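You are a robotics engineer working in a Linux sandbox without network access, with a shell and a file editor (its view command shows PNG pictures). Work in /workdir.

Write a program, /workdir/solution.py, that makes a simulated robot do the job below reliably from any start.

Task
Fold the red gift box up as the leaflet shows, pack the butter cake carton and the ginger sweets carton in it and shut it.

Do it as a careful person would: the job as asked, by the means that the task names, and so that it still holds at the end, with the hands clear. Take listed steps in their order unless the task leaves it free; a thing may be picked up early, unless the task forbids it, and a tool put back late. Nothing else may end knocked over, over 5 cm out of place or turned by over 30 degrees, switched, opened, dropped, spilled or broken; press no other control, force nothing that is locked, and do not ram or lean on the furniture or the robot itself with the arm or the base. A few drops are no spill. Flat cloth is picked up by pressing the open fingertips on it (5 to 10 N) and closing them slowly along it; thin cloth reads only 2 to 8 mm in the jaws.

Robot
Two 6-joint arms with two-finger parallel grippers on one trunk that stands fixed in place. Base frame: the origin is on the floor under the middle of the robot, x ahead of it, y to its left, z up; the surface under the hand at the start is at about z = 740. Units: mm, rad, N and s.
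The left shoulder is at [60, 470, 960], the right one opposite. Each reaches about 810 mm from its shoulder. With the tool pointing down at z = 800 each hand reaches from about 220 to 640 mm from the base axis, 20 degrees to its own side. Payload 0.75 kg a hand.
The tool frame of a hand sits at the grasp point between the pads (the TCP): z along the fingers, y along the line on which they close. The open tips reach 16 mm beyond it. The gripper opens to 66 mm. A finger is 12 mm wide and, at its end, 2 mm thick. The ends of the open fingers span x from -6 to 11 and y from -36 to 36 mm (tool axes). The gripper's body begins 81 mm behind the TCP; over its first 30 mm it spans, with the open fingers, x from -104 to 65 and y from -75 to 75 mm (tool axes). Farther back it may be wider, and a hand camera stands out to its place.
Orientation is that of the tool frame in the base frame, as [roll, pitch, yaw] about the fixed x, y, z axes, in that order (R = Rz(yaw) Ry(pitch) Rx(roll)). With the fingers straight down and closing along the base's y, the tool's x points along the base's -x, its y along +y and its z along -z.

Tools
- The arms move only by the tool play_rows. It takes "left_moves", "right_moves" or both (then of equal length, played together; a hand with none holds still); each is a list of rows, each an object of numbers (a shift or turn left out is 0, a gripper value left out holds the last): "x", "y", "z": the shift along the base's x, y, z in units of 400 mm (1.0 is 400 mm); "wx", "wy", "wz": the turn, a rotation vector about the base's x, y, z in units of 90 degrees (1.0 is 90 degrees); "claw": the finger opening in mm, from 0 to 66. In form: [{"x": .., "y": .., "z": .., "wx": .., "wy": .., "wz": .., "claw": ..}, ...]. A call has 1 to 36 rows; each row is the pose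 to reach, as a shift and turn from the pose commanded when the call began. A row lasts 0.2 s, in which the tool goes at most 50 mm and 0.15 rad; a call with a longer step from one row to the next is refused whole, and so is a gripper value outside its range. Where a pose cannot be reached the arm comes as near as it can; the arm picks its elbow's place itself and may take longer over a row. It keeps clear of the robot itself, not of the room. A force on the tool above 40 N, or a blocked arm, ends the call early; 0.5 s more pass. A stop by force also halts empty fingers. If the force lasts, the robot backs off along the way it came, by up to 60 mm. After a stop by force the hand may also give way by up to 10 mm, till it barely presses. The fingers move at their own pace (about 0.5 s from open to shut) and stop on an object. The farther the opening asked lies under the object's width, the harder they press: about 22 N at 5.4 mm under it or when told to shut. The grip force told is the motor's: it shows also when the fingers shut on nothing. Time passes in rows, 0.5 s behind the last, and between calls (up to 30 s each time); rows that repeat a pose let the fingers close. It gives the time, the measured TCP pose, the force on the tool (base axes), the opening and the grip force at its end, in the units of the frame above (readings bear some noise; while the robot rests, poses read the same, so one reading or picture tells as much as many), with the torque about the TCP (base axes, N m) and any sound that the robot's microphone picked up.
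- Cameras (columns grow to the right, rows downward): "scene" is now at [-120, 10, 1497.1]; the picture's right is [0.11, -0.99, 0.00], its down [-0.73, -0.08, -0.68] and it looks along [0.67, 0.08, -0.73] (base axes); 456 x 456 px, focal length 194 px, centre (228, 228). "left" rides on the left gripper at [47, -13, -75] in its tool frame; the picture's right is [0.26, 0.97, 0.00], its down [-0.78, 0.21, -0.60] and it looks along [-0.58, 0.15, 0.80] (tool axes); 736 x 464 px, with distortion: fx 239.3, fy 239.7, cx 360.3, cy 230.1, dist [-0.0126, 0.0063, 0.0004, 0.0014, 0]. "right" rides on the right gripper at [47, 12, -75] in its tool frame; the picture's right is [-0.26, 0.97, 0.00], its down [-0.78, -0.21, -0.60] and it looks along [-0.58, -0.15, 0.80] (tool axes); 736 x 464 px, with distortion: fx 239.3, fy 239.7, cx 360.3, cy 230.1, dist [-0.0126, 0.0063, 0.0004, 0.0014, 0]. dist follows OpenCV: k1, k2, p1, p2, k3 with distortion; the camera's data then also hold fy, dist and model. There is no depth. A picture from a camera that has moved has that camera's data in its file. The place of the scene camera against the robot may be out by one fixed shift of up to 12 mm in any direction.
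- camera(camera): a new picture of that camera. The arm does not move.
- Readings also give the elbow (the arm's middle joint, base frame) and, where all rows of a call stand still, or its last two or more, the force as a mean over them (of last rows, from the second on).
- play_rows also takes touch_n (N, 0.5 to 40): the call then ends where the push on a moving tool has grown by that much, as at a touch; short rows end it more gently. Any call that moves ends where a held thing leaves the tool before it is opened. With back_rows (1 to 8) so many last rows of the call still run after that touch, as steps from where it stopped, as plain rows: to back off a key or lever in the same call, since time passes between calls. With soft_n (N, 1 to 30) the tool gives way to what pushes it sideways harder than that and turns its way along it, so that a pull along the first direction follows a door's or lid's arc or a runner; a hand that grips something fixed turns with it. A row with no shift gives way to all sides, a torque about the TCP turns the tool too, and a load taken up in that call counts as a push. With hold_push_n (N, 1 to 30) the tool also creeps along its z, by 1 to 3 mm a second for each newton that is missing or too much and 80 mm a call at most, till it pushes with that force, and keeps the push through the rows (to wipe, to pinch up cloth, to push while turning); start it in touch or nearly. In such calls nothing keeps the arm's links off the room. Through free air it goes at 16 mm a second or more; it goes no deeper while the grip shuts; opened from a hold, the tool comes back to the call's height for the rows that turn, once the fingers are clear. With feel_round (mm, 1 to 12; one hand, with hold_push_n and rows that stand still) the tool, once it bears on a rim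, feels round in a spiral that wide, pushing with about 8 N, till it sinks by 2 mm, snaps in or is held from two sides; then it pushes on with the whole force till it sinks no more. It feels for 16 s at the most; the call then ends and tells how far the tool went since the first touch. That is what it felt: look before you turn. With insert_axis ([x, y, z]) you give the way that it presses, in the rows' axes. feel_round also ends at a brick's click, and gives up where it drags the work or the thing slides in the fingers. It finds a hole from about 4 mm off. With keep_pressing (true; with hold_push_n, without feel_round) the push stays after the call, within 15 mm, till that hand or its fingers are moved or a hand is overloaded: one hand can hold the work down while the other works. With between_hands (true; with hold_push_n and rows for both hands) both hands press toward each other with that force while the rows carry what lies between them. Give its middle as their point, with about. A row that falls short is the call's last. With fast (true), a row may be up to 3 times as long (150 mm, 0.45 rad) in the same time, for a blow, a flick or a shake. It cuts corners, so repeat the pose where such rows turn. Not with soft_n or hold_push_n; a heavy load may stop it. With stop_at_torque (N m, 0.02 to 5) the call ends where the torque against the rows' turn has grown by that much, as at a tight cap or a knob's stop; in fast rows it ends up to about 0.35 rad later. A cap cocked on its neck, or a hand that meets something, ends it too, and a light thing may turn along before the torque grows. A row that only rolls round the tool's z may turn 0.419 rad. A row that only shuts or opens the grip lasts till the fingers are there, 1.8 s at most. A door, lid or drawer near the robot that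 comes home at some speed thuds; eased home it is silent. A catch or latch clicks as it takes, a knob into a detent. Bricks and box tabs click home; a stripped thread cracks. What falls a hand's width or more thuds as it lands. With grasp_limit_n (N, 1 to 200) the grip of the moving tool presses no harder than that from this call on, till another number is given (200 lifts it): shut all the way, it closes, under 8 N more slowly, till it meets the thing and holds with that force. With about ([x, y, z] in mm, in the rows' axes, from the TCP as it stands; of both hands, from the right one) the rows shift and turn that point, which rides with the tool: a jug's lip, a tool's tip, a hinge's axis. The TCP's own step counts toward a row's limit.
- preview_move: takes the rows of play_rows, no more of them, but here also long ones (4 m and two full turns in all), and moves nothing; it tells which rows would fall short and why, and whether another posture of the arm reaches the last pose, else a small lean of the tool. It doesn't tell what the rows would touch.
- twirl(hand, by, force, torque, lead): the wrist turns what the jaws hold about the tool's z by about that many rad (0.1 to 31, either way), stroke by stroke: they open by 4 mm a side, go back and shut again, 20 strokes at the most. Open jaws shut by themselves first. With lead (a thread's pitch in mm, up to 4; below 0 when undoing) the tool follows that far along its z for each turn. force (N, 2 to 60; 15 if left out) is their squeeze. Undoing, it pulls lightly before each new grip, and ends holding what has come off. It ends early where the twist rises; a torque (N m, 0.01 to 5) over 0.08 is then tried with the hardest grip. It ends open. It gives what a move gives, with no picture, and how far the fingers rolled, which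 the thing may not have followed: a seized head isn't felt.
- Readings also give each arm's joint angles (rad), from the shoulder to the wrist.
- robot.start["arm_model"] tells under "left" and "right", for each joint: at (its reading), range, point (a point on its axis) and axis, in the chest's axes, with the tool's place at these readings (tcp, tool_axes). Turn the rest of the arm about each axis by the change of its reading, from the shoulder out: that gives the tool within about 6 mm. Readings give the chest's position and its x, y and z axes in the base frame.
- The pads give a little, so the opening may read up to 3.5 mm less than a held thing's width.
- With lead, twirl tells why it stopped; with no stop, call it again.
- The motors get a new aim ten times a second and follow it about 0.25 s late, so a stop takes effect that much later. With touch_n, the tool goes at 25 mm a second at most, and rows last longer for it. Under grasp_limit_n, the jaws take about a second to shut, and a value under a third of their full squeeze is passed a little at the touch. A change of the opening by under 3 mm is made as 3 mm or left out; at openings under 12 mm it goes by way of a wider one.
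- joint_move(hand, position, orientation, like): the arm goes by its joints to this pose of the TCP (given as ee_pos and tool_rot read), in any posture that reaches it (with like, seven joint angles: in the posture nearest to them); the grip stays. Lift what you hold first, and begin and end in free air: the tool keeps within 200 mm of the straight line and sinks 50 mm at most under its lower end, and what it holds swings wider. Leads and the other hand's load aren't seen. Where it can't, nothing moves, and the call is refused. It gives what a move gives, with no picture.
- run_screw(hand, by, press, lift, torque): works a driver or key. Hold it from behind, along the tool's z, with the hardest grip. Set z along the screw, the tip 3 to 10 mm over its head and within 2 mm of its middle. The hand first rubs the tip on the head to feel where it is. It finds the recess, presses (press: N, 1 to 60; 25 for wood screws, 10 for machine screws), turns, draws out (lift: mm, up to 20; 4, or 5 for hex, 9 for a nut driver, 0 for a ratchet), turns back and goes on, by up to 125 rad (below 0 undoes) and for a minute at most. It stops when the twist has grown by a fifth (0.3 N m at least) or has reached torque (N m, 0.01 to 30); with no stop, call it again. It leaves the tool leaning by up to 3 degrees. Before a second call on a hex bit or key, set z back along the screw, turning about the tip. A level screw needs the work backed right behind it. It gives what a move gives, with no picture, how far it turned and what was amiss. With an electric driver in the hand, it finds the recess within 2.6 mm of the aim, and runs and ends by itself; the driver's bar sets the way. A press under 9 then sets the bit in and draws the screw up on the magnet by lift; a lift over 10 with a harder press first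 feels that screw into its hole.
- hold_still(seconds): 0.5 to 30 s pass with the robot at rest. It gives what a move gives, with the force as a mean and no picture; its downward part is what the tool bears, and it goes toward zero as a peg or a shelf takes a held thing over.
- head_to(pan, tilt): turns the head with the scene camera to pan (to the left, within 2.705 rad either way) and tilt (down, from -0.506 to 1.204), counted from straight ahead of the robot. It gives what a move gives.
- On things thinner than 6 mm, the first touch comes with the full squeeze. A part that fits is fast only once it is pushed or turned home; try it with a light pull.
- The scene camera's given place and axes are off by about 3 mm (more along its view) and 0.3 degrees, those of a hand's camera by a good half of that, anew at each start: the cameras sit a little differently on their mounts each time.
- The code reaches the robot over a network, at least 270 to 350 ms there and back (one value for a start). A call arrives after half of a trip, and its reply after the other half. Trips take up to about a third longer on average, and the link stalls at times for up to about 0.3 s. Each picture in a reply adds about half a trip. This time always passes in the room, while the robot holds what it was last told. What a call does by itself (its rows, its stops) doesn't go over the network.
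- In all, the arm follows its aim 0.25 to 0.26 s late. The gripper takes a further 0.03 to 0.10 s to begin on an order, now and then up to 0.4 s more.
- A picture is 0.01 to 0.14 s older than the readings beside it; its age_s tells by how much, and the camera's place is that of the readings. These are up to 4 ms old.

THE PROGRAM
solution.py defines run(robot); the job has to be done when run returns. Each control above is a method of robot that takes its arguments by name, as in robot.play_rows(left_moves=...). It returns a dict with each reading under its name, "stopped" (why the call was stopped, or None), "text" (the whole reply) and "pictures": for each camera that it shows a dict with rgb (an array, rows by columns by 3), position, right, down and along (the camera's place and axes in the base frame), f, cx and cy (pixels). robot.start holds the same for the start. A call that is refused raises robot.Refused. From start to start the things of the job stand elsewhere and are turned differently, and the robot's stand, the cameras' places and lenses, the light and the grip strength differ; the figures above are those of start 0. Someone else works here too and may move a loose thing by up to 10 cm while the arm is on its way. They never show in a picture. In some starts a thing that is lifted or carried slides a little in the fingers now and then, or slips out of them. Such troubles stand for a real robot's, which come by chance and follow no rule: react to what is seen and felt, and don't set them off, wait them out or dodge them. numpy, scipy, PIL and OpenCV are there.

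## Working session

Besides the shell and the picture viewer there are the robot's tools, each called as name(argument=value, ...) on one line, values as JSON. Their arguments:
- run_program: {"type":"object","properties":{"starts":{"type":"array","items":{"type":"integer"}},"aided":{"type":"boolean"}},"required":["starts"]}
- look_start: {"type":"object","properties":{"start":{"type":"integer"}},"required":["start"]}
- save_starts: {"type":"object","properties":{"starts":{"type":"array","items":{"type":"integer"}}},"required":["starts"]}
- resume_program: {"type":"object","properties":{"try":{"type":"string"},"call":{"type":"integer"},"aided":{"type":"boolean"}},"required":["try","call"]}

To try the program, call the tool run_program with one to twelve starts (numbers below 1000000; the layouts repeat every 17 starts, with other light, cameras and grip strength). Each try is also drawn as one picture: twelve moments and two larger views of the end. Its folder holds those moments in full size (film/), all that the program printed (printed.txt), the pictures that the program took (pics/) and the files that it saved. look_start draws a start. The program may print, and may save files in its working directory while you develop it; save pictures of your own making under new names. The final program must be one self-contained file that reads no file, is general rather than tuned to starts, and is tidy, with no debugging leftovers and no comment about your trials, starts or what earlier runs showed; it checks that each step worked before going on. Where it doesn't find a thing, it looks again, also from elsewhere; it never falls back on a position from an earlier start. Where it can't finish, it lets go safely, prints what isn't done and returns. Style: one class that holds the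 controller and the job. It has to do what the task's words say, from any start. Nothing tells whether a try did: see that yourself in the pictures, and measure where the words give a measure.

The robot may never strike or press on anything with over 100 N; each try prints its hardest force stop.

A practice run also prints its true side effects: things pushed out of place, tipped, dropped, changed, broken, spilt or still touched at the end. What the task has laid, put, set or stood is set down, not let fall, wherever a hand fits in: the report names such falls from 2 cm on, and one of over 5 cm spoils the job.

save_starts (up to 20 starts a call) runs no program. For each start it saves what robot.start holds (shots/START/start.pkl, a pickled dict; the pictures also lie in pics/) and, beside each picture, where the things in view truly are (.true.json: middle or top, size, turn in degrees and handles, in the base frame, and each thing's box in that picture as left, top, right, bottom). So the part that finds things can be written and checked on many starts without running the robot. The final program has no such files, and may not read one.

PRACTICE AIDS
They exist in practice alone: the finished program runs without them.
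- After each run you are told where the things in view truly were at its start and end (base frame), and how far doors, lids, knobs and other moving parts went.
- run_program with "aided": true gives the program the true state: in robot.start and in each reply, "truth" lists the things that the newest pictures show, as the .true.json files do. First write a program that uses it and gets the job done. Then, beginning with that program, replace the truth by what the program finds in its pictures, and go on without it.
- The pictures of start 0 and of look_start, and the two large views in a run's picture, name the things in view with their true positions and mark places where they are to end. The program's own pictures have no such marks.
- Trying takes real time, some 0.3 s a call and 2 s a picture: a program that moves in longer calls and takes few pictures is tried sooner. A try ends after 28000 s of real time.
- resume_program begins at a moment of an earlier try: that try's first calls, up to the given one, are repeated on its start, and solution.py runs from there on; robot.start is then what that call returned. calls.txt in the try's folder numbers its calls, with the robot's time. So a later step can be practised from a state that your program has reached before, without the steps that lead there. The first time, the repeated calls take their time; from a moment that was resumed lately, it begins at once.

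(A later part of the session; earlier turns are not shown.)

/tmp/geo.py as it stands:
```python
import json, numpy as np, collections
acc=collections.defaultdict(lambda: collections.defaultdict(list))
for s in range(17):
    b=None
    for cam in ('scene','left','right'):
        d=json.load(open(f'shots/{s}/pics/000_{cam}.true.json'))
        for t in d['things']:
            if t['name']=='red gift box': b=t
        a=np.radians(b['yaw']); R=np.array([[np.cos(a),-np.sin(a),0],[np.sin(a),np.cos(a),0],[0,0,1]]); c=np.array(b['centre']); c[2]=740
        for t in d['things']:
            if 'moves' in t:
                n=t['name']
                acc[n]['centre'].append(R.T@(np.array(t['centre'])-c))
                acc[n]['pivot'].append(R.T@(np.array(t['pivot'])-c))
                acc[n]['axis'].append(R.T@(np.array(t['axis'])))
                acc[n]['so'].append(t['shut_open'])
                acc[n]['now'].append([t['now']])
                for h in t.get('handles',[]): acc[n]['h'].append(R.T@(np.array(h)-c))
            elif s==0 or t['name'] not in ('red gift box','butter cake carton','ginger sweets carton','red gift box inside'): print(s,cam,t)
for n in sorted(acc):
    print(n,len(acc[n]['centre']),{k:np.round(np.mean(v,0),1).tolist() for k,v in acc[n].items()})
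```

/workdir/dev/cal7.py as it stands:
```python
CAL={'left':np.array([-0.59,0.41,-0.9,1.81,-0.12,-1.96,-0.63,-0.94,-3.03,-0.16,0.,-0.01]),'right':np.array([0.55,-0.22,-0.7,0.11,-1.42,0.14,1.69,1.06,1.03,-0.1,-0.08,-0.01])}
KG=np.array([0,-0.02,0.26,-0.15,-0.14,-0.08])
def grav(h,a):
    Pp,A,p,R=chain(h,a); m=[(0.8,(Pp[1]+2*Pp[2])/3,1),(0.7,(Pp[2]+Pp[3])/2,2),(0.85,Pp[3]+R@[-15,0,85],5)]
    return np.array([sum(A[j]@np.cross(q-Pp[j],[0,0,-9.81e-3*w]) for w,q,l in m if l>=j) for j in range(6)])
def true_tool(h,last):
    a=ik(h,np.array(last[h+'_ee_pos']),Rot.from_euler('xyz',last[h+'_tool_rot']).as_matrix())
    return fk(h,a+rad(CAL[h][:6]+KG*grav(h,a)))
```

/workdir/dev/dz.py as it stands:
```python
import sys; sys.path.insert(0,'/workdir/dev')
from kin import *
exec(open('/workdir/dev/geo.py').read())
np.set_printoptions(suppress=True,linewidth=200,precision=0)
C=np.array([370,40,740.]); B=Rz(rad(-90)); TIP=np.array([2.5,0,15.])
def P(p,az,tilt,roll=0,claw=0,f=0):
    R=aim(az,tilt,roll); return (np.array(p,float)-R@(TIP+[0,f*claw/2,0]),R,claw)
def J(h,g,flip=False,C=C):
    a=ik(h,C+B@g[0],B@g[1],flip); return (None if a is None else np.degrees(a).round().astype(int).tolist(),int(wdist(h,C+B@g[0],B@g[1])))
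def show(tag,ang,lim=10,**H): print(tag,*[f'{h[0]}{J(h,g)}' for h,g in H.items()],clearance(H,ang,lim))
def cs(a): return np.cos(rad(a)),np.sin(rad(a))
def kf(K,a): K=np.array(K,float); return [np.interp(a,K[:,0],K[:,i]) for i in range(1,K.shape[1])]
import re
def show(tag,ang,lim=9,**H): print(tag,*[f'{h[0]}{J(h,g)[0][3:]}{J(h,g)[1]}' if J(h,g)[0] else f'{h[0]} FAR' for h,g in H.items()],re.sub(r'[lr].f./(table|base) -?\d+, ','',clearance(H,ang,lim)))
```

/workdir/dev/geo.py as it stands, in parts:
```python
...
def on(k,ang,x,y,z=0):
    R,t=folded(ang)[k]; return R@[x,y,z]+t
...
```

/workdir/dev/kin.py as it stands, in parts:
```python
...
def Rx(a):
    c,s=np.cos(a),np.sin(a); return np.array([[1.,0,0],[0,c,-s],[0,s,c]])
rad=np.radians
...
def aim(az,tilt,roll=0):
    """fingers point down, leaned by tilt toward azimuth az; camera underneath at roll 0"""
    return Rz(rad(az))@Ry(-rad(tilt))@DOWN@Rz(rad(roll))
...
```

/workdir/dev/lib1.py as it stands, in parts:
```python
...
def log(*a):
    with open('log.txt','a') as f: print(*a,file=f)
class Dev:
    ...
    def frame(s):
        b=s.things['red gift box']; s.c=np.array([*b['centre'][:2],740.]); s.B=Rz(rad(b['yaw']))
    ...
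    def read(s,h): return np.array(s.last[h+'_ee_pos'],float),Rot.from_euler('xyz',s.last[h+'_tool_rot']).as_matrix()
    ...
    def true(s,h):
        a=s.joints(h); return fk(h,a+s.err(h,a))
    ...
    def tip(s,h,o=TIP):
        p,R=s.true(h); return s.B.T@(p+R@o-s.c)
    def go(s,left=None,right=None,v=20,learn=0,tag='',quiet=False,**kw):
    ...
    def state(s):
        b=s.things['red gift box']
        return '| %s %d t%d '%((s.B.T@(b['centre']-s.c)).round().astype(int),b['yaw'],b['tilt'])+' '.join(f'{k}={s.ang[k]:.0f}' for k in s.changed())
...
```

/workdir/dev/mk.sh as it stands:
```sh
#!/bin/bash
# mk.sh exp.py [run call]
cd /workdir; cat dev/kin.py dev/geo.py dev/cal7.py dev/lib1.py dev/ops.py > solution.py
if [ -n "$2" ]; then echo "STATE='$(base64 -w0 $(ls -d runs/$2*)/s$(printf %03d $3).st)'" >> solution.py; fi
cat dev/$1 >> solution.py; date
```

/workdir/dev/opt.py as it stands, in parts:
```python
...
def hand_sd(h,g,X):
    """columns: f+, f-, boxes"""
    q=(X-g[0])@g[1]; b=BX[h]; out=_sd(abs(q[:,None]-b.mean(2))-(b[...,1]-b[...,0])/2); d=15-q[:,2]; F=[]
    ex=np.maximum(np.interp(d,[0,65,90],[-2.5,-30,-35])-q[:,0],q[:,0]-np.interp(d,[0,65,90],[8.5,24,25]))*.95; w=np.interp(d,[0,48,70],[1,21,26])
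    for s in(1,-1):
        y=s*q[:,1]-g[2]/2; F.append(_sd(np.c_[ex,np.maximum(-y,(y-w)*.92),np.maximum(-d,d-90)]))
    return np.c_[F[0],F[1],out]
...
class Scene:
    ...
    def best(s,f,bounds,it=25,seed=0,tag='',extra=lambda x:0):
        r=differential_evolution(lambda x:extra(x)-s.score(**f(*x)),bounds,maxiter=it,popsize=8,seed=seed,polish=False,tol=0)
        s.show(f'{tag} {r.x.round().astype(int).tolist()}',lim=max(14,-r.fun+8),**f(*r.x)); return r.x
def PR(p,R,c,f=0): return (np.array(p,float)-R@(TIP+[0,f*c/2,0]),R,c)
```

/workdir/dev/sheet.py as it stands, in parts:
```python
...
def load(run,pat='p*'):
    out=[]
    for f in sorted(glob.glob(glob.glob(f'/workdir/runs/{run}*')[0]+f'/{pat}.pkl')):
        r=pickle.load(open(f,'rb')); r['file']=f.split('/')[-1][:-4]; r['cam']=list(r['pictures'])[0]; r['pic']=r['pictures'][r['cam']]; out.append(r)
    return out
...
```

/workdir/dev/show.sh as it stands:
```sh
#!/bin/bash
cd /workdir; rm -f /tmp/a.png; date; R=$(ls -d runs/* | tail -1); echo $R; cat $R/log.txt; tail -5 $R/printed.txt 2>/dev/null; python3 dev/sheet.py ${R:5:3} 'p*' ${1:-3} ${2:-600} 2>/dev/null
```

```bash
cd /workdir; cat dev/geo.py dev/opt.py; for e in 30 31 32 33; do echo "## e$e"; cat dev/e$e.py; done
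```

```text
def _mir(h): return h+[(-x,y) for x,y in h[::-1]]
def _panels():
    P={'base':(None,(0,0),0,_mir([(93.3,-56.5),(93.3,56.5)])),
       'F':('base',(0,-1),56.5,_mir([(4,-109.3),(9,-113.2),(11,-119.5),(90,-119.5),(90,-56.5)])),
       'B':('base',(0,1),56.5,_mir([(90,56.5),(90,119.6)])),
       'L':('B',(0,1),119.6,_mir([(82,119.6),(82,229.6)])),
       'T':('L',(0,1),229.6,_mir([(76.8,229.6),(76.8,267.4),(70.4,278),(59.4,283.6)]))}
    ear=[(90,58),(137,58),(141.8,63),(141.8,101),(117,115),(90,116.8)]
    for n,s in(('l',-1),('r',1)):
        f=lambda pts,t=1:[(s*x,t*y) for x,y in pts][::s*t]
        P[n+'fe']=('F',(s,0),90,f(ear,-1)); P[n+'be']=('B',(s,0),90,f(ear))
        P[n+'o']=('base',(s,0),93.3,f([(93.3,-56.6),(156.3,-56.6),(156.3,56.6),(93.3,56.6)]))
        P[n+'t']=(n+'o',(s,0),156.3,f([(156.3,-53.4),(163.1,-53.4),(163.1,53.4),(156.3,53.4)]))
        P[n+'i']=(n+'t',(s,0),163.1,f([(163.1,-53.4),(223.4,-50.5),(223.4,50.5),(163.1,53.4)]))
        P[n+'w']=('L',(s,0),82,f([(82,122.5),(90,123.3),(100.3,127.1),(114.5,138.7),(126.1,153.7),(135,167.8),(135,202.3),(82,221)]))
    return {k:(p,np.array([*d,0.]),r,np.array(o,float)) for k,(p,d,r,o) in P.items()}
PANELS=_panels()
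def folded(ang):
    T={'base':(np.eye(3),np.array([0,0,1.5]))}
    for k,(p,d,r,o) in PANELS.items():
        if p:
            R=rotmat(np.cross(d,[0,0,1.])*rad(ang.get(k,0))); A,t=T[p]; T[k]=(A@R,t+A@(d*r-R@(d*r)))
    return T
def on(k,ang,x,y,z=0):
    R,t=folded(ang)[k]; return R@[x,y,z]+t
def _block(x,y,z,step=9):
    g=np.stack(np.meshgrid(*[np.linspace(a,b,int(abs(b-a)/step)+2) for a,b in(x,y,z)],indexing='ij'),-1); m=np.ones(g.shape[:3],bool); m[1:-1,1:-1,1:-1]=False
    return g[m]
def hand_pts(h,claw):
    out={}
    for s,n in((1,'f+'),(-1,'f-')):
        out[n]=np.vstack([_block((np.interp(d,[0,65,90],[-2.5,-30,-35]),np.interp(d,[0,65,90],[8.5,24,25])),(s*(claw/2+.08*min(d,40)),s*(claw/2+np.interp(d,[0,48,70],[1,21,26]))),(15-d,15-d),5) for d in np.arange(0,91,3.)])
    c=12*SIGN[h]
    out['rail']=_block((-35,25),(-72,72),(-100,-75)); out['motor']=_block((-35,30),(-32,32),(-215,-100))
    out['cam']=_block((36,66),(c-16,c+16),(-100,-68)); out['d405']=np.vstack([_block((-110,-60),(-21,21),(-140,-95)),_block((-60,-35),(-15,15),(-135,-110))])
    return out
def poly_dist(o,q):
    a=o;e=np.roll(o,-1,0)-o; w=q[:,None,:2]-a; t=np.clip((w*e).sum(-1)/(e*e).sum(-1),0,1); d=np.linalg.norm(w-t[...,None]*e,axis=-1).min(1)
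    y0=w[...,1];y1=y0-e[:,1]; cr=((y0>0)!=(y1>0))&((w[...,0]*e[:,1]-w[...,1]*e[:,0])*np.sign(e[:,1])<0)
    d[cr.sum(1)%2==1]=0
    return np.hypot(d,np.maximum(abs(q[:,2])-1.5,0))
def clearance(hands,ang,lim=10):
    """hands: {h:(p,R,claw)} in box frame"""
    from scipy.spatial import cKDTree
    T=folded(ang); out=[]; al={}
    for h,(p,R,claw) in hands.items():
        H={n:q@R.T+p for n,q in hand_pts(h,claw).items()}; al[h]=np.vstack(list(H.values()))
        for n,q in H.items():
            if q[:,2].min()<lim: out.append(f'{h[0]}.{n}/table {q[:,2].min():.0f}')
            for k,(A,t) in T.items():
                d=poly_dist(PANELS[k][3],(q-t)@A).min()
                if d<lim: out.append(f'{h[0]}.{n}/{k} {d:.0f}')
    if len(al)==2: out.append('hands %.0f'%cKDTree(al['left']).query(al['right'])[0].min())
    return ', '.join(out)
_FP={}
def finger_pts(claw,f=0):
    k=(round(claw),f)
    if k not in _FP: H=hand_pts('left',claw); _FP[k]=np.vstack([H[n] for n,s in(('f+',1),('f-',-1)) if f in(0,s)])-[2.5,f*claw/2,15]
    return _FP[k]
def against(k,ang,x,y,R,claw=0,f=0,gap=0):
    """tip point such that the finger just touches the outer face of panel k near flat (x,y); also the inward normal"""
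    A,t=folded(ang)[k]; q=finger_pts(claw,f)@R.T@A+[x,y,0]; z=q[:,2].copy(); q[:,2]=0
    z=z[poly_dist(PANELS[k][3],q)==0].max()
    return A@[x,y,-1.5-z-gap]+t,A[:,2]
exec(open('/workdir/dev/dz.py').read())
from scipy.optimize import differential_evolution
def _edges(x,y,z,step=10):
    g=np.stack(np.meshgrid(*[np.linspace(a,b,int(abs(b-a)/step)+2) for a,b in(x,y,z)],indexing='ij'),-1)
    m=sum(((g[...,i]==v[0])|(g[...,i]==v[1])).astype(int) for i,v in enumerate((x,y,z)))
    return g[m>=2]
def boxes(h):
    c=12*SIGN[h]
    return dict(rail=((-35,25),(-72,72),(-100,-75)),motor=((-35,30),(-32,32),(-235,-100)),cam=((36,66),(c-16,c+16),(-100,-68)),d405=((-110,-60),(-21,21),(-140,-95)),mount=((-60,-35),(-15,15),(-135,-110)))
BODY={h:{n:_edges(*b) for n,b in boxes(h).items()} for h in SIGN}
_d=np.arange(0,91,5.)
FING=np.array([(x,y,15-d) for d in _d for x in(np.interp(d,[0,65,90],[-2.5,-30,-35]),np.interp(d,[0,65,90],[8.5,24,25])) for y in(.08*min(d,40),np.interp(d,[0,48,70],[1,21,26]))])
NAMES={h:np.concatenate([['f+']*len(FING),['f-']*len(FING)]+[[n]*len(q) for n,q in BODY[h].items()]) for h in SIGN}
BP={h:np.vstack(list(BODY[h].values())) for h in SIGN}; BX={h:np.array(list(boxes(h).values()),float) for h in SIGN}
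def hp(h,g):
    f=FING+[0,g[2]/2,0]; return np.vstack([f,f*[1,-1,1],BP[h]])@g[1].T+g[0]
def _sd(q): return np.linalg.norm(np.maximum(q,0),axis=-1)+np.minimum(q.max(-1),0)
def hand_sd(h,g,X):
    """columns: f+, f-, boxes"""
    q=(X-g[0])@g[1]; b=BX[h]; out=_sd(abs(q[:,None]-b.mean(2))-(b[...,1]-b[...,0])/2); d=15-q[:,2]; F=[]
    ex=np.maximum(np.interp(d,[0,65,90],[-2.5,-30,-35])-q[:,0],q[:,0]-np.interp(d,[0,65,90],[8.5,24,25]))*.95; w=np.interp(d,[0,48,70],[1,21,26])
    for s in(1,-1):
        y=s*q[:,1]-g[2]/2; F.append(_sd(np.c_[ex,np.maximum(-y,(y-w)*.92),np.maximum(-d,d-90)]))
    return np.c_[F[0],F[1],out]
PART=['f+','f-','rail','motor','cam','d405','mount']
def _fill(o,step=9):
    e=np.vstack([np.linspace(a,b,int(np.linalg.norm(b-a)/5)+1,endpoint=False) for a,b in zip(o,np.roll(o,-1,0))])
    g=np.stack(np.meshgrid(np.arange(o[:,0].min(),o[:,0].max(),step),np.arange(o[:,1].min(),o[:,1].max(),step)),-1).reshape(-1,2); g=np.c_[g,0*g[:,0]]
    return np.vstack([np.c_[e,0*e[:,0]],g[poly_dist(o,g)==0]])
FILL={k:_fill(v[3],13) for k,v in PANELS.items()}
class Scene:
    def __init__(s,ang,C=np.array([380,20,740.]),ok=(),yaw=-90):
        T=folded(ang); s.C=np.array(C,float); s.B=Rz(rad(yaw)); s.X=np.vstack([FILL[k]@T[k][0].T+T[k][1] for k in T]); s.k=np.concatenate([[k]*len(FILL[k]) for k in T])
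        s.mask={h:np.array([[1e3*any(re.fullmatch(o,f'{h[0]}.{p}/{k}') for o in ok) for p in PART] for k in s.k]) for h in SIGN}
    def gaps(s,**H):
        G={}; pts={}
        for h,g in H.items():
            D=hand_sd(h,g,s.X)-1.5+s.mask[h]; i=D.argmin(0)
            for j,p in enumerate(PART): G[f'{h[0]}.{p}/{s.k[i[j]]}']=D[i[j],j]
            pts[h]=q=hp(h,g); G[h[0]+'/table']=q[2*len(FING):,2].min(); w=q@s.B.T+s.C
            G[h[0]+'/platform']=_sd(np.c_[w[:,0]-173,w[:,2]-833]).min()
            p,R=s.C+s.B@g[0],s.B@g[1]; G[h[0]+'/reach']=(598-wdist(h,p,R))+5; a=ik(h,p,R)
            if a is not None: G[h[0]+'/limit']=np.degrees(np.minimum(a-LO,HI-a)).min()+5
        if len(H)==2:
            for h,o in(('left','right'),('right','left')):
                D=hand_sd(h,H[h],pts[o]); i,j=np.unravel_index(D.argmin(),D.shape); G[f'{h[0]}.{PART[j]}/{o[0]}.{NAMES[o][i]}']=D[i,j]
        return G
    def show(s,tag='',lim=14,**H):
        G=s.gaps(**H); js=[(h[0],ik(h,s.C+s.B@g[0],s.B@g[1])) for h,g in H.items()]
        print(tag,*[f'{h}{np.degrees(a[3:]).round().astype(int).tolist()}' for h,a in js if a is not None],', '.join(f'{k} {v:.0f}' for k,v in sorted(G.items(),key=lambda t:t[1])[:7] if v<lim))
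    def score(s,**H):
        v=np.array(list(s.gaps(**H).values())); m=v.min(); return m-2*np.log(np.exp(-(v-m)/2).sum())
    def best(s,f,bounds,it=25,seed=0,tag='',extra=lambda x:0):
        r=differential_evolution(lambda x:extra(x)-s.score(**f(*x)),bounds,maxiter=it,popsize=8,seed=seed,polish=False,tol=0)
        s.show(f'{tag} {r.x.round().astype(int).tolist()}',lim=max(14,-r.fun+8),**f(*r.x)); return r.x
def PR(p,R,c,f=0): return (np.array(p,float)-R@(TIP+[0,f*c/2,0]),R,c)
## e30
def run(robot):
    d=Dev(robot); P=d.P; d.frame(); h='right'
    up(d,'right',80,quiet=True)
    travel(d,right=[P(*M(h,[-220,0,130],-5,50,-15))]); travel(d,left=[P([-170,30,130],-20,40,-30),HP(d,'left',-55,10,73,3,180,56,dz=100)])
    hold(d,'left',-45,18,73,3,180,c=56,N=12,z0=12); d.frame()
    ear(d,h,'lbe',[(0,-5,50,-15),(90,10,52,-10),(170,28,53,-5)])
    ear(d,h,'lfe',[(0,15,42,-10),(90,0,34,-20),(170,-25,30,-35)])
    E=lambda z,c,N=0:P([90,0,z],180,15,0,c,F=(0,0,-N))
    d.go(right=[E(100,66),E(74,66)],v=20,tag='over')
    d.go(right=[E(64,66,3),E(62,60,4),E(58,48,5)],v=3,tag='a')
    d.go(right=[E(55,36,6),E(52,26,8)],v=3,tag='b')
    d.go(right=[E(50,20,10)]*2,v=3,tag='c'); d.pic('right')
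## e31
def run(robot):
    d=Dev(robot); P=d.P; d.frame()
    I=lambda x,z,N,H=0,t=77:P([x,0,z],0,t,0,40,F=(H,0,-N))
    def G(l,tag,v=5):
        d.go(left=l,v=v,quiet=True); A=d.ang
        log(d.calls,tag,[A[k] for k in('lo','lt','li','F','B','lfe','lbe')],on('li',A,-223.4,0)[::2],d.tip('left',d.des['left'][3])[::2],d.state()[:16],d.last['left_gripper_width'])
    def U(x,z,t,N=0,c=None,dx=0):
        c=(x+95.5+dx)/cs(t)[0] if c is None else c; R=d.B@Rx(rad(22))@aim(0,t,-90); o=TIP+[0,-c/2,0]
        return (d.c+d.B@np.array([x,-5,z])-R@o,R,c,o,np.array([0,0,-N]))
    def V(o,a,b,r,t,N=0,dp=(0,0,0)):
        p,n=against('li',{'lo':o,'lt':a,'li':b},-163.1-r,0,aim(0,t,0),40); return P(p+dp,0,t,0,40,F=N*n)
    up(d,'left',8,quiet=True); d.go(left=[HP(d,'left',-50,5,73,3,180,0,dz=25),HP(d,'left',-72,0,60,10,180,0,dz=70),HP(d,'left',-80,0,60,10,180,0,dz=100)],quiet=True); o=21,8,33
    travel(d,left=[P([-230,0,130],0,50,0,40)])
    d.go(left=[V(*o,25,55,dp=(-45,0,25)),V(*o,25,55,dp=(-12,0,0))],v=25,quiet=True)
    travel(d,right=[HP(d,'right',30,0,107,8,-180,40,dz=90)]); hold(d,'right',30,0,107,8,-180,c=40,N=12,z0=12); d.frame()
    G([V(*o,25,55),V(50,16,40,25,62,1),V(75,17,42,22,70,2),V(95,18,45,22,70,3)],95,10)
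    G([V(75,12,38,22,70),V(45,8,33,22,62)],'back',14)
    up(d,'right',90,quiet=True); E=lambda z,c,N=0:P([90,0,z],180,15,0,c,F=(0,0,-N))
    travel(d,right=[E(100,66)]); d.go(right=E(74,66),quiet=True)
    d.go(right=[E(66,66,3),E(63,60,4),E(59,48,5),E(56,36,6),E(53,26,8),E(51,16,10),E(51,16,10)],v=3,tag='press')
    G([V(50,16,40,25,62,1),V(75,17,42,22,70,2),V(88,18,45,18,77,3)],90,10)
    G([I(-76,80,6,2)],6,4)
    G([I(-74,74,12,1)]*2,12,4)
    G([I(-73,68,16,1,62)]*2,16,4)
    G([I(-73,72,4,0,62),I(-85,90,0),I(-135,90,0),P([-165,0,90],0,55,-30,40),U(-150,80,50,c=45)],'lift',14)
    G([U(-125,78,50,c=45),U(-100,85,50,c=45),U(-75,80,48,1,c=38)],'up',8); G([U(-66,66,28,4)],'on')
    G([U(-65,56,22,6,dx=1),U(-66,48,15,7)],'b',4)
    G([U(-70,42,8,7),U(-75,36,4,6)],'d',4)
    G([U(-80,31,0,5)],'e',4)
    G([U(-85,27,0,5)]*2,'f',4)
    G([U(-90,25,0,10,c=0)]*3,'full')
    G([U(-90,25,0,18,c=0)]*3,'push')
    G([U(-90,25,0,8,c=0),U(-82,25,0,4,c=16),U(-75,25,0,c=30),U(-75,25,0,c=30)],'open')
## e32
def run(robot):
    d=Dev(robot); P=d.P; d.frame()
    def G(tag,v=5,**k):
        d.go(**k,v=v,quiet=True); A=d.ang
        log(d.calls,tag,[A[k] for k in('lo','lt','li','F','B','L','lfe','lbe')],on('li',A,-223.4,0)[::2],d.tip('left'),d.tip('right'),d.state()[:16],d.last['left_gripper_width'],d.last['left_gripper_force'],d.last['right_contact_force'])
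    def U(y,z,ph,c):
        R=d.B@Rx(rad(ph))@aim(0,0,-90); return (d.c+d.B@np.array([-90,y,z])-R@TIP,R,c,TIP,np.zeros(3))
    G('light',left=[U(-5,22,22,0)]*4,grasp_limit_n=9)
    G('slide',left=[U(-14,42,38,0)])
    up(d,'right',60,quiet=True)
    I=lambda x,z,N=0:P([x,12,z],180,54,-40,0,F=(0,0,-N))
    travel(d,right=[P([70,-20,120],175,54,-40,0)]); G('over',20,right=[I(-60,90),I(-90,80)])
    for N in(6,12,18,23): G(N,4,right=[I(-90,72,N)]*2)
    G('open',left=[U(-14,42,38,14)]*3)
    G('open',left=[U(-14,42,38,30)]*3)
    G('off',right=[I(-90,74,8),I(-88,88)])
## e33
def run(robot):
    d=Dev(robot); P=d.P; d.frame()
    I=lambda x,z,N,H=0,t=77:P([x,0,z],0,t,0,40,F=(H,0,-N))
    def G(l,tag,v=5):
        d.go(left=l,v=v,quiet=True); A=d.ang
        log(d.calls,tag,[A[k] for k in('lo','lt','li','F','B','lfe','lbe')],on('li',A,-223.4,0)[::2],d.tip('left',d.des['left'][3])[::2],d.state()[:16],d.last['left_gripper_width'])
    def U(x,z,t,N=0,c=None,dx=0):
        c=(x+95.5+dx)/cs(t)[0] if c is None else c; R=d.B@Rx(rad(22))@aim(0,t,-90); o=TIP+[0,-c/2,0]
        return (d.c+d.B@np.array([x,-5,z])-R@o,R,c,o,np.array([0,0,-N]))
    def V(o,a,b,r,t,N=0,dp=(0,0,0)):
        p,n=against('li',{'lo':o,'lt':a,'li':b},-163.1-r,0,aim(0,t,0),40); return P(p+dp,0,t,0,40,F=N*n)
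    G([I(-73,65,20,1,55)]*2,55,4)
    G([I(-74,62,20,1,47)]*2,47,4)
    G([I(-76,60,20,1,40)]*2,40,4)
    G([I(-76,62,10,0,40)],'rel',4)
    G([I(-76,72,3,0,45),I(-85,92,0,0,55),I(-135,92,0,0,60),P([-165,0,90],0,55,-30,40),U(-150,80,50,c=45)],'lift',14)
    G([U(-125,78,50,c=45),U(-100,85,50,c=45),U(-75,80,48,1,c=38)],'up',8); G([U(-66,66,28,4)],'on')
    G([U(-65,56,22,6,dx=1),U(-66,48,15,7)],'b',4)
    G([U(-70,42,8,7),U(-75,36,4,6)],'d',4)
    G([U(-80,31,0,5)],'e',4)
    G([U(-81.5,30,0,5)],'e2',4); G([U(-85,27,0,5)]*2,'f',4)
    G([U(-90,25,0,10,c=0)]*3,'full')
    G([U(-90,25,0,18,c=0)]*3,'push')
    G([U(-90,25,0,8,c=0),U(-82,25,0,4,c=16),U(-75,25,0,c=30),U(-75,25,0,c=30)],'open')
```

```bash
cd /workdir; cat runs/049*/log.txt | tail -22; cat runs/050*/log.txt; python3 -c "
import json
t=json.load(open('shots/7/pics/000_scene.true.json'))
t=t if isinstance(t,list) else t.get('things',t)
for x in t[:6]: print(x)
"
cat > dev/e34.py <<'E'
def run(robot):
    d=Dev(robot); P=d.P; d.frame()
    def G(l,tag,v=5,**k):
        d.go(left=l,v=v,quiet=True,**k); A=d.ang
        log(d.calls,tag,[A[k] for k in('lo','lt','li','F','B','lfe','lbe')],on('li',A,-223.4,0)[::2],d.tip('left'),d.state()[:20],d.last['left_gripper_width'],d.last['left_gripper_force'],d.last['left_contact_force'])
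    def U(z,t,c,N=0,x=-90):
        R=d.B@Rx(rad(22))@aim(0,t,-90); return (d.c+d.B@np.array([x,-5,z])-R@TIP,R,c,TIP,np.array([0,0,-N]))
    G([U(25,0,12)]*2,'ease')
    G([U(42,3,12)],'up',4)
    G([U(42,3,0)]*3,'pinch')
    for t in (-2,-7,-12,-18): G([U(42,t,0,12)]*2,t,3)
    G([U(42,-18,0,20)]*2,'20N',3)
    G([U(42,-25,0,20)]*2,'-25',3)
    G([U(42,-10,14,0),U(42,0,14,0)],'open',5)
    G([U(42,0,20,0,-85)]*2,'open',5)
    G([U(42,0,30,0,-80)]*2,'open',5)
E
dev/mk.sh e34.py 049 153; python3 dev/fake.py | tail -3
```

```text
134 hold R [30.5 -0.5  6.9] e [ 0.5 -0.5  0.2] F [-10   3  26] | [0 0 1] -99 t0 
135 95 [92.7, 16.9, 60.6, 64.1, 67.2, 96.2, 97.0] [-28.6  81.1] [-65.6  82.5] | [0 0 1] -99 t0 40.2
136 back [93.0, 15.1, 55.6, 64.1, 67.2, 96.6, 97.4] [-30.   87.8] [-147.4   71.2] | [0 0 1] -99 t0 40.2
140 press R [89.9  1.  51.6] e [-0.1  1.   0.6] F [-6  3 20] | [1 0 1] -99 t0 B=91 lfe=90 rfe=93 lbe=88 rbe=90 lo=49 lt=7 li=33 rw=-3
141 90 [90.4, 16.1, 47.6, 64.1, 91.4, 90.1, 90.0] [-36.7  97.4] [-80.6  83.7] | [1 0 1] -99 t0 40.2
142 6 [90.4, 22.6, 71.0, 64.1, 91.4, 90.1, 90.0] [-30.1  66.6] [-73.2  78. ] | [1 0 1] -99 t0 40.2
143 12 [90.1, 67.5, 36.0, 89.4, 91.4, 89.7, 89.6] [-28.3  52.9] [-69.4  73.8] | [1 0 1] -99 t0 40.3
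144 16 [88.5, 77.0, 41.3, 89.4, 91.4, 89.7, 89.5] [-34.5  39. ] [-70.1  67.9] | [0 0 1] -99 t0 40.3
145 lift [48.1, 40.0, 35.8, 89.4, 91.4, 89.7, 87.6] [-102.   105.2] [-149.5   79.5] | [0 0 1] -99 t0 43.2
146 up [82.9, 42.9, 37.9, 89.4, 91.4, 89.7, 89.2] [-39.2  86.5] [-76.   80.5] | [0 0 2] -99 t0 37.6
147 on [87.7, 64.6, 55.6, 89.5, 91.4, 89.7, 89.4] [-36.5  39.4] [-66.8  61.4] | [0 0 2] -99 t0 31.9
148 b [87.9, 75.4, 76.6, 89.4, 91.4, 89.7, 89.4] [-58.9  14.2] [-67.9  38.9] | [0 0 1] -99 t0 29.9
149 d [88.9, 75.5, 91.4, 89.4, 91.3, 89.6, 89.5] [-73.2   7.9] [-74.6  29.1] | [0 0 1] -99 t0 21.2
150 e [89.2, 75.4, 95.6, 89.3, 91.2, 89.5, 89.5] [-77.4   6.9] [-77.4  26.2] | [0 0 1] -99 t0 16.7
!! ['stopped in row 3 (left hand): the held thing left the tool; the commanded pose is now the measured one']
152 f [90.0, 70.8, 109.3, 88.6, 90.5, 89.6, 89.6] [-87.    6.4] [-83.8  20.3] | [ 0 -1  1] -99 11.3
153 full [90.0, 70.8, 109.3, 88.8, 90.8, 89.6, 89.6] [-87.    6.4] [-89.1  20.2] | [-1  0  1] -99 8.4
154 push [90.0, 71.0, 109.1, 88.8, 90.8, 89.6, 89.6] [-87.    6.4] [-89.4  20.2] | [-1  0  1] -99 8.4
155 open [89.4, 67.8, 104.1, 89.0, 91.0, 89.6, 89.5] [-78.6   7.5] [-77.5  18.2] | [-1  0  1] -99 30.2
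154 light [90.0, 70.8, 109.2, 88.8, 90.8, -12.2, 89.6, 89.6] [-86.9   6.4] [-89.   -6.4  20.5] [90.6  1.1 52.2] | [0 1 2] -99 t0 8.8 9.2 [5.5, 7.6, 12.0]
155 slide [90.1, 66.3, 113.6, 88.8, 90.6, -12.2, 89.7, 89.7] [-87.    6.9] [-88.9 -12.7  45.8] [90.7  1.2 52.4] | [-4 -6  9] -96 10.0 9.2 [5.3, 6.7, 13.0]
158 over [90.1, 66.2, 113.7, 88.7, 89.6, -18.6, 89.7, 89.7] [-87.    6.9] [-91.7  -9.9  48.8] [-92.3  15.5  89.8] | [-6 -2 13] -95 9.4 8.1 [-11.4, -15.2, 6.8]
159 6 [90.1, 66.2, 113.7, 86.7, 89.6, -16.6, 89.7, 89.7] [-87.    6.9] [-91.6 -12.5  47.3] [-93.5  15.   81.8] | [-5 -6  9] -95 9.6 7.8 [-5.4, -8.1, 12.7]
160 12 [89.9, 72.9, 107.2, 84.4, 89.5, -16.4, 89.5, 89.5] [-86.9   6.2] [-91.2 -13.   46.8] [-91.2  15.2  71.9] | [ -4 -10   8]  9.4 8.3 [2.5, -0.3, 11.9]
!! ['heard: click, click']
161 18 [89.7, 81.1, 99.3, 85.3, 89.1, -16.4, 89.5, 89.5] [-87.    5.3] [-92.1 -12.9  46.8] [-90.4  15.2  69.6] | [ -4 -10   9]  9.5 8.0 [-1.5, -5.2, 20.4]
162 23 [90.1, 82.3, 98.1, 87.7, 88.2, -20.9, 89.7, 89.7] [-87.    5.1] [-94.1 -12.4  46.4] [-79.8   6.7  31.1] | [ -6 -13   8]  9.1 7.8 [1.9, 0.9, 12.4]
163 open [89.6, 81.0, 98.3, 87.7, 88.1, -21.0, 89.5, 89.5] [-85.9   5.3] [-94.8 -12.3  46.6] [-79.9   6.3  30.7] | [ -6 -13   7]  14.2 0.0 [2.7, 1.8, 12.0]
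164 open [89.6, 81.0, 98.3, 87.7, 88.0, -21.2, 89.5, 89.5] [-85.9   5.3] [-95.1 -12.7  46.2] [-80.1   5.8  30. ] | [ -6 -13   7]  30.1 0.0 [1.9, 1.6, 11.0]
165 off [89.6, 81.0, 98.3, 87.7, 88.0, -16.7, 89.5, 89.5] [-85.9   5.3] [-93.3 -13.5  47.2] [-90.3  10.7  86.3] | [ -6 -13   1]  30.1 0.1 [4.8, 6.3, -6.2]
{'name': 'red gift box', 'centre': [339.0, 1.0, 741.0], 'size': [186.0, 113.0, 3.0], 'yaw': -92.0, 'tilt': 0, 'foot_top_z': [740.0, 743.0], 'box': [228, 221, 280, 256]}
{'name': 'butter cake carton', 'centre': [371.0, 411.0, 750.0], 'size': [110.0, 48.0, 20.0], 'yaw': -48.0, 'tilt': 0, 'foot_top_z': [740.0, 760.0], 'box': [143, 203, 173, 223]}
{'name': 'red gift box inside', 'top': [343.0, 1.0, 743.0], 'size': [142.0, 86.0], 'yaw': -92.0}
{'name': 'ginger sweets carton', 'centre': [403.0, -257.0, 749.0], 'size': [85.0, 48.0, 18.0], 'yaw': -180.0, 'tilt': 0, 'foot_top_z': [740.0, 758.0], 'box': [315, 224, 330, 246]}
{'name': 'red gift box right outer wall', 'centre': [334.0, -124.0, 741.0], 'moves': 'turns', 'axis': [-1.0, 0.04, 0.0], 'pivot': [335.0, -92.0, 741.0], 'now': -0.0, 'shut_open': [90.0, 0.0], 'box': [276, 231, 296, 260]}
{'name': 'red gift box right wall top', 'centre': [333.0, -158.0, 741.0], 'moves': 'turns', 'axis': [-1.0, 0.04, 0.0], 'pivot': [333.0, -155.0, 741.0], 'now': 0.0, 'shut_open': [90.0, 0.0], 'box': [293, 235, 297, 259]}
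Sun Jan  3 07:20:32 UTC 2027
ok []
```

resume_program(try="049_start7", call=153, aided=true)

```text
start 7: the program ran to its end; ended at 374 s after 13 calls; force stops 0; side effects: month box right front ear is still touched; month box right back ear is still touched; month box left side is still touched; month box left inner is still touched; month box right dust is still touched; picture: runs/052_start7/film.png
truly, at the start (base frame, mm): red gift box middle [339.0, 1.0, 741.0], turned -92.0 degrees; butter cake carton middle [371.0, 411.0, 750.0], turned -48.0 degrees; red gift box inside top [343.0, 1.0, 743.0], turned -92.0 degrees; ginger sweets carton middle [403.0, -257.0, 749.0], turned -180.0 degrees; red gift box right outer wall middle [334.0, -124.0, 741.0], turned to -0.0 degrees (shut 90.0, open 0.0); red gift box right wall top middle [333.0, -158.0, 741.0], turned to 0.0 degrees (shut 90.0, open 0.0); red gift box right back ear middle [421.0, -117.0, 741.0], turned to 0.0 degrees (shut 90.0, open 0.0); red gift box right front ear middle [248.0, -110.0, 741.0], turned to -0.0 degrees (shut 90.0, open 0.0); red gift box right inner wall middle [331.0, -193.0, 741.0], turned to 0.0 degrees (shut 90.0, open 0.0); red gift box back wall middle [427.0, -2.0, 741.0], turned to -0.0 degrees (shut 90.0, open 0.0); red gift box front wall middle [251.0, 5.0, 741.0], turned to 0.0 degrees (shut 90.0, open 0.0); red gift box left outer wall middle [344.0, 126.0, 741.0], turned to -0.0 degrees (shut 90.0, open 0.0); red gift box left wall top middle [345.0, 161.0, 741.0], turned to 0.0 degrees (shut 90.0, open 0.0); red gift box left inner wall middle [346.0, 195.0, 741.0], turned to 0.0 degrees (shut 90.0, open 0.0); red gift box left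 front ear middle [257.0, 120.0, 741.0], turned to -0.0 degrees (shut 90.0, open 0.0); red gift box right lid wing middle [510.0, -111.0, 741.0], turned to 0.0 degrees (shut 90.0, open 0.0)
truly, at the end (base frame, mm): red gift box middle [393.0, 40.0, 743.0], turned -99.0 degrees; butter cake carton middle [371.0, 411.0, 750.0], turned -48.0 degrees; red gift box inside top [397.0, 39.0, 745.0], turned -99.0 degrees; ginger sweets carton middle [403.0, -257.0, 749.0], turned -180.0 degrees; red gift box left wall top middle [407.0, 127.0, 810.0], turned to 53.2 degrees (shut 90.0, open 0.0); red gift box left inner wall middle [404.0, 106.0, 788.0], turned to 87.3 degrees (shut 90.0, open 0.0); red gift box left outer wall middle [408.0, 131.0, 777.0], turned to 90.4 degrees (shut 90.0, open 0.0); red gift box left front ear middle [376.0, 133.0, 775.0], turned to 90.0 degrees (shut 90.0, open 0.0); red gift box right back ear middle [409.0, -57.0, 771.0], turned to 85.5 degrees (shut 90.0, open 0.0); red gift box right front ear middle [348.0, -45.0, 772.0], turned to 89.0 degrees (shut 90.0, open 0.0); red gift box right outer wall middle [374.0, -84.0, 742.0], turned to 1.1 degrees (shut 90.0, open 0.0); red gift box right lid wing middle [446.0, -78.0, 857.0], turned to -2.2 degrees (shut 90.0, open 0.0); red gift box right wall top middle [368.0, -118.0, 742.0], turned to 0.2 degrees (shut 90.0, open 0.0); red gift box front wall middle [337.0, 48.0, 774.0], turned to 89.4 degrees (shut 90.0, open 0.0); red gift box left lid wing middle [481.0, 130.0, 861.0], turned to -5.7 degrees (shut 90.0, open 0.0); red gift box back wall middle [448.0, 30.0, 775.0], turned to 91.2 degrees (shut 90.0, open 0.0)
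truly, parts that move: red gift box right outer wall turns from 90 (shut) to 0 (open) degrees: -0 at the start, -0 to 3.9 on the way, 1.1 at the end; red gift box right wall top turns from 90 (shut) to 0 (open) degrees: 0 at the start, 0 to 0.2 on the way, 0.2 at the end; red gift box right back ear turns from 90 (shut) to 0 (open) degrees: 0 at the start, 0 to 92.4 on the way, 85.5 at the end; red gift box right front ear turns from 90 (shut) to 0 (open) degrees: -0 at the start, -0 to 95.7 on the way, 89 at the end; red gift box right inner wall turns from 90 (shut) to 0 (open) degrees: 0 at the start, 0 to 0 on the way, 0 at the end; red gift box back wall turns from 90 (shut) to 0 (open) degrees: -0 at the start, -0 to 91.2 on the way, 91.2 at the end; red gift box front wall turns from 90 (shut) to 0 (open) degrees: 0 at the start, 0 to 89.4 on the way, 89.4 at the end; red gift box left outer wall turns from 90 (shut) to 0 (open) degrees: -0 at the start, -0 to 90.4 on the way, 90.4 at the end
```

```bash
cd /workdir; dev/show.sh
```

```text
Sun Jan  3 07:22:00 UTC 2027
runs/052_start7
154 ease [90.0, 69.3, 110.6, 88.9, 90.9, 89.6, 89.6] [-86.8   6.6] [-90.2  -7.2  20.6] | [0 0 2] -99 t0 rfe 12.7 0.6 [4.2, -8.5, -4.9]
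155 up [90.0, 66.6, 112.3, 89.4, 90.9, 89.6, 89.6] [-85.9   6.9] [-86.   -3.9  46.8] | [0 0 8] -99 t4 F=8 10.8 2.3 [6.4, -12.7, -8.5]
156 pinch [90.1, 67.1, 112.8, 89.4, 90.9, 89.6, 89.6] [-86.9   6.8] [-86.2  -3.9  46.7] | [0 0 8] -99 t4  9.5 19.6 [7.3, -13.7, -2.1]
157 -2 [90.1, 69.7, 110.4, 89.3, 90.9, 89.7, 89.7] [-87.    6.5] [-90.8  -8.3  35.9] | [-3 -2  2] -97 t0  8.6 17.8 [-6.3, 6.5, 2.2]
158 -7 [90.4, 71.8, 108.3, 89.3, 90.9, 89.9, 89.9] [-86.9   6.3] [-91.2  -9.1  35. ] | [-3 -2  2] -97 t0  9.5 19.8 [-5.3, 8.4, 4.0]
159 -12 [90.4, 73.4, 106.8, 89.4, 90.9, 90.0, 90.0] [-87.    6.1] [-92.   -8.1  36.6] | [-3 -2  3] -97 t1  11.6 21.0 [-8.9, 12.3, 7.8]
160 -18 [90.4, 74.3, 105.9, 89.4, 90.9, 90.0, 90.0] [-86.9   6. ] [-93.1  -7.7  36.6] | [-3 -2  3] -97 t1  15.6 20.9 [-9.3, 15.8, 7.9]
161 20N [90.4, 74.4, 105.8, 89.4, 90.9, 90.0, 90.0] [-86.9   6. ] [-93.8  -8.4  33.4] | [-2 -2  1] -97 t0  16.6 20.9 [-5.7, 9.6, 14.2]
162 -25 [90.4, 74.7, 105.5, 89.4, 90.9, 90.0, 90.0] [-86.9   6. ] [-95.9  -8.2  32.1] | [-2 -2  1] -97 t0  22.3 21.3 [-9.6, 17.5, 17.5]
!! ['stopped in row 7 (left hand): the held thing left the tool; the commanded pose is now the measured one']
164 open [89.7, 61.5, 110.4, 89.4, 90.9, 89.7, 89.5] [-78.9   8.1] [-88.   -2.6  46.3] | [-3  0  6] -99 t3  13.6 1.3 [6.3, -10.6, -5.4]
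165 open [90.4, 58.7, 99.0, 89.4, 90.9, 90.0, 90.0] [-64.5  12. ] [-84.2  -2.   48.7] | [-3  1  5] -99 t2  20.6 2.2 [-7.2, 11.4, 2.7]
166 open [90.4, 53.2, 87.4, 89.4, 90.9, 90.0, 90.0] [-49.4  21.7] [-80.1  -0.9  48.1] | [-3  1  3] -99 t1  30.5 1.5 [-7.2, 13.5, 3.3]
```

```bash
cd /workdir; cat dev/dz.py; sed -n 1,45p dev/kin.py; cat dev/e15.py; cat runs/027*/log.txt | cut -c1-170
```

```text
import sys; sys.path.insert(0,'/workdir/dev')
from kin import *
exec(open('/workdir/dev/geo.py').read())
np.set_printoptions(suppress=True,linewidth=200,precision=0)
C=np.array([370,40,740.]); B=Rz(rad(-90)); TIP=np.array([2.5,0,15.])
def P(p,az,tilt,roll=0,claw=0,f=0):
    R=aim(az,tilt,roll); return (np.array(p,float)-R@(TIP+[0,f*claw/2,0]),R,claw)
def J(h,g,flip=False,C=C):
    a=ik(h,C+B@g[0],B@g[1],flip); return (None if a is None else np.degrees(a).round().astype(int).tolist(),int(wdist(h,C+B@g[0],B@g[1])))
def show(tag,ang,lim=10,**H): print(tag,*[f'{h[0]}{J(h,g)}' for h,g in H.items()],clearance(H,ang,lim))
def cs(a): return np.cos(rad(a)),np.sin(rad(a))
def kf(K,a): K=np.array(K,float); return [np.interp(a,K[:,0],K[:,i]) for i in range(1,K.shape[1])]
import re
def show(tag,ang,lim=9,**H): print(tag,*[f'{h[0]}{J(h,g)[0][3:]}{J(h,g)[1]}' if J(h,g)[0] else f'{h[0]} FAR' for h,g in H.items()],re.sub(r'[lr].f./(table|base) -?\d+, ','',clearance(H,ang,lim)))
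import numpy as np
from scipy.spatial.transform import Rotation as Rot
def Rz(a):
    c,s=np.cos(a),np.sin(a); return np.array([[c,-s,0],[s,c,0],[0,0,1.]])
def Ry(a):
    c,s=np.cos(a),np.sin(a); return np.array([[c,0,s],[0,1.,0],[-s,0,c]])
def Rx(a):
    c,s=np.cos(a),np.sin(a); return np.array([[1.,0,0],[0,c,-s],[0,s,c]])
rad=np.radians
SIGN={'left':-1,'right':1}
SH={'left':np.array([60,470,960.]),'right':np.array([60,-470,960.])}
LO=np.array([-3.054,-1.815,0.035,-3.054,-1.8326,-3.054]); HI=np.array([3.054,1.2217,3.1067,3.054,2.199,3.054])
DOWN=np.diag([-1.,1,-1])
def signed(h,q):
    s=SIGN[h]; return np.array([s*q[0],q[1],q[3],s*q[4],q[5],s*q[6]])
def chain(h,a):
    """points, axes of six joints, tcp, R"""
    P=[];A=[];p=SH[h].copy();R=np.eye(3)
    P.append(p);A.append(R[:,2]);R=R@Rz(a[0])
    P.append(p);A.append(R[:,1]);R=R@Ry(a[1]);p=p+R@[59.55,0,300]
    P.append(p);A.append(R[:,1]);R=R@Ry(a[2]);p=p+R@[0,0,300]
    P.append(p);A.append(R[:,2]);R=R@Rz(a[3])
    P.append(p);A.append(R[:,1]);R=R@Ry(a[4])
    P.append(p);A.append(R[:,2]);R=R@Rz(a[5]);p=p+R@[0,0,199.74]
    return np.array(P),np.array(A),p,R
def fk(h,a): return chain(h,a)[2:]
def ik(h,p,R,flip=False):
    w=np.asarray(p,float)-R[:,2]*199.74-SH[h]
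    a0=np.arctan2(w[1],w[0]); r=np.hypot(w[0],w[1]); d=np.hypot(r,w[2])
    L1=np.hypot(59.55,300); off=np.arctan2(59.55,300)
    c=(d*d-L1*L1-9e4)/(2*L1*300)
    if abs(c)>1: return None
    e=np.arccos(c)
    a1=np.arctan2(r,w[2])-np.arctan2(300*np.sin(e),L1+300*c)-off; a2=e+off
    M=(Rz(a0)@Ry(a1+a2)).T@R
    a4=np.arccos(np.clip(M[2,2],-1,1)); a3=np.arctan2(M[1,2],M[0,2]); a5=np.arctan2(M[2,1],-M[2,0])
    a=np.array([a0,a1,a2,a3,a4,a5])
    if flip: a[3:]=[a3-np.sign(a3)*np.pi,-a4,a5-np.sign(a5)*np.pi]
    return a
def wdist(h,p,R): return np.linalg.norm(np.asarray(p,float)-R[:,2]*199.74-SH[h])
def aim(az,tilt,roll=0):
    """fingers point down, leaned by tilt toward azimuth az; camera underneath at roll 0"""
    return Rz(rad(az))@Ry(-rad(tilt))@DOWN@Rz(rad(roll))
def rotvec(R): return Rot.from_matrix(R).as_rotvec()
def rotmat(v): return Rot.from_rotvec(v).as_matrix()
def run(robot):
    d=Dev(robot); P=d.P; d.frame()
    def W(a,ins=0,Fr=0,Ft=0,x=-40,dr=0,dz=0):
        az=np.interp(a,[50,110],[90,40]); t=np.interp(a,[50,110],[14,25]); c=np.interp(a,[80,120],[66,30]); co,si=cs(a)
        E=on('F',{'F':a},x,-119.5,-1.5); u=aim(90,14)[:,2] if a<76 else np.array([0,co,-si])
        F=Fr*np.array([0,co,-si])+Ft*np.array([0,si,co]); F[0]=.4*F[1]
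        return P(E+ins*u+[0,-dr,dz],az,t,az-180,c,1,F=F)
    hold(d,'right',52,26,107,3,-180,c=56,N=14); d.frame(); a=d.ang['F']
    d.go(left=[W(a,dr=10,dz=50),W(a,15,dr=10)],v=15,quiet=True)
    d.go(left=[W(a,15,1),W(a+8,15,2,1.5),W(45,15,1.5,2.5),W(60,15,1,3)],v=6,tag='lift')
    d.go(left=[W(75,14,0,3.5),W(90,13,0,4)],v=6,tag=90)
    d.go(left=[W(105,12,0,5),W(120,11,0,6)],v=6,tag=120)
    d.go(left=[W(135,10,0,7)],v=6,tag=135)
    d.go(left=[W(142,10,0,9)],v=6,tag=142)
    d.go(left=[W(148,10,0,11)],v=6,tag=148)
    d.pic('left');d.pic('scene')
    d.go(left=[W(135,14,0,3),W(115,14),W(90,14),W(70,14),W(70,14,dz=40)],v=9,tag='back')
    d.pic('scene')
70 hold R [53.  26.   6.8] e [ 1.  -0.   0.5] F [-11   7  27] | [0 0 1] -95 t0 F=19 B=79 L=-15 rfe=1 lbe=-7 rbe=-14 lw=-7
72 lift L [-39.7 -86.6  38.4] e [ 0.3 -0.9 -2.3] F [11  3 -6] | [0 0 1] -95 t0 F=56 B=79 L=-15 rfe=1 lbe=-7 rbe=-14
73 90 L [-39.2 -58.   48.2] e [ 0.8  0.  -3.3] F [11  4 -8] | [0 0 1] -96 t0 F=89 B=79 L=-15 rfe=1 lbe=-7 rbe=-14
74 120 L [-39.7 -26.7  49. ] e [0.3 5.1 1.8] F [ -4 -10   7] | [0 1 1] -96 t0 F=124 B=79 L=-15 rfe=1 lbe=-7 rbe=-14 lw=-7
75 135 L [-38.4 -16.8  41.5] e [1.6 3.3 1.5] F [ -7 -15   9] | [0 1 1] -96 t0 F=137 B=79 L=-15 lfe=-3 rfe=-3 lbe=-7 rbe=-14 lw=-7
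76 142 L [-38.  -14.6  38.4] e [2.  1.1 3.1] F [ -7 -15  16] | [0 1 1] -96 t0 F=140 B=79 L=-15 lfe=-10 rfe=-10 lbe=-7 rbe=-14 lw=-7
77 148 L [-37.8 -11.7  35.6] e [2.2 0.7 4.7] F [-12 -18  21] | [0 1 1] -96 t0 F=145 B=79 L=-15 lfe=-21 rfe=-21 lbe=-7 rbe=-14 lw=-7
80 back L [-39.4 -76.8  84.9] e [ 0.6 -0.7 -1.7] F [-1  0 -8] | [0 1 1] -96 t0 F=81 B=79 L=-15 lfe=-10 rfe=-10 lbe=-7 rbe=-14 lw=-7
```

```bash
cd /workdir
cat > /tmp/o1.py <<'E'
exec(open('/workdir/dev/opt.py').read())
import sys
ang=dict(F=89,B=90,L=-12,lfe=90,lbe=90,rfe=90,rbe=90,lo=90,lt=75,li=105)
S=Scene(ang,C=[380,float(sys.argv[1]),740],ok=[r'l\.f./(lo|lt|li|lfe|lbe)',r'r\.f./(lo|lt|li|lfe|lbe)'])
def f(y,ph,yp,az,t,r,c):
    L=PR([-90,y,40],Rx(rad(ph))@aim(0,0,-90),10)
    R=aim(az,t,r); ff=1 if (R[:,1][2]<0) else -1
    g=PR([-98,yp,72],R,c,ff)
    # lower to touch ridge line
    X=np.c_[np.full(60,-87.),np.linspace(-53,53,60),np.full(60,67.)]
    for _ in range(3): g=(g[0]-[0,0,hand_sd('right',g,X)[:,:2].min()-1.5],g[1],g[2])
    return dict(left=L,right=g)
def extra(x):
    g=f(*x)['right']; R=g[1]; ff=1 if (R[:,1][2]<0) else -1
    e=np.array([[sx,ff*sy,-1] for sx in(-.42,.24) for sy in(.08,.42)])@R.T; sl=np.degrees(np.arctan2(e[:,2],np.hypot(e[:,0],e[:,1]))).min()
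    return max(sl-4,0)
for seed in range(3): S.best(f,[(-45,45),(0,45),(-45,45),(130,230),(45,88),(-120,120),(0,66)],it=45,seed=seed,extra=extra)
E
(python3 /tmp/o1.py 20 > /tmp/o1a & python3 /tmp/o1.py -20 > /tmp/o1b; wait; cat /tmp/o1a /tmp/o1b)
```

```text
 [2, 36, 33, 178, 85, -78, 47] l[57, 37, -107] r[124, 51, 140] r.cam/L 1, r.motor/L 2, r.f+/L 5, r.f-/L 5, r.rail/B 6, l.f-/F 13, r.f+/l.f- 14
 [-21, 20, 32, 180, 78, -78, 4] l[27, 40, -77] r[115, 47, 147] r.cam/L 2, r.motor/B 2, r.f-/L 5, r.f+/L 5, r.rail/L 6, l.f-/F 10, l.f+/F 11
 [-15, 37, 5, 173, 80, -84, 56] l[60, 38, -112] r[133, 44, 128] l.f-/F 1, r.cam/L 2, r.rail/l.rail 2, l.rail/r.rail 3, l.f+/F 4, r.rail/F 6, r.f+/F 10
 [38, 6, -28, 177, 81, 42, 44] l[6, 59, -53] r[136, 55, -115] l.mount/L -3, l.d405/T -3, l.f-/L 1, l.f+/lw 1, l.rail/lw 4, r.motor/F 9, r.f-/F 11
 [-15, 18, 34, 178, 85, -78, 36] l[22, 46, -74] r[125, 57, 135] r.cam/L 1, r.motor/B 2, r.f-/L 5, r.f+/L 5, r.rail/B 6, r.f-/l.rail 11, l.rail/r.rail 12
 [-24, 19, 30, 179, 86, -79, 57] l[23, 45, -75] r[123, 58, 136] r.cam/L 1, r.motor/L 3, r.f+/B 6, r.rail/B 7, r.f-/L 7, l.f-/F 8, l.f+/F 9
```

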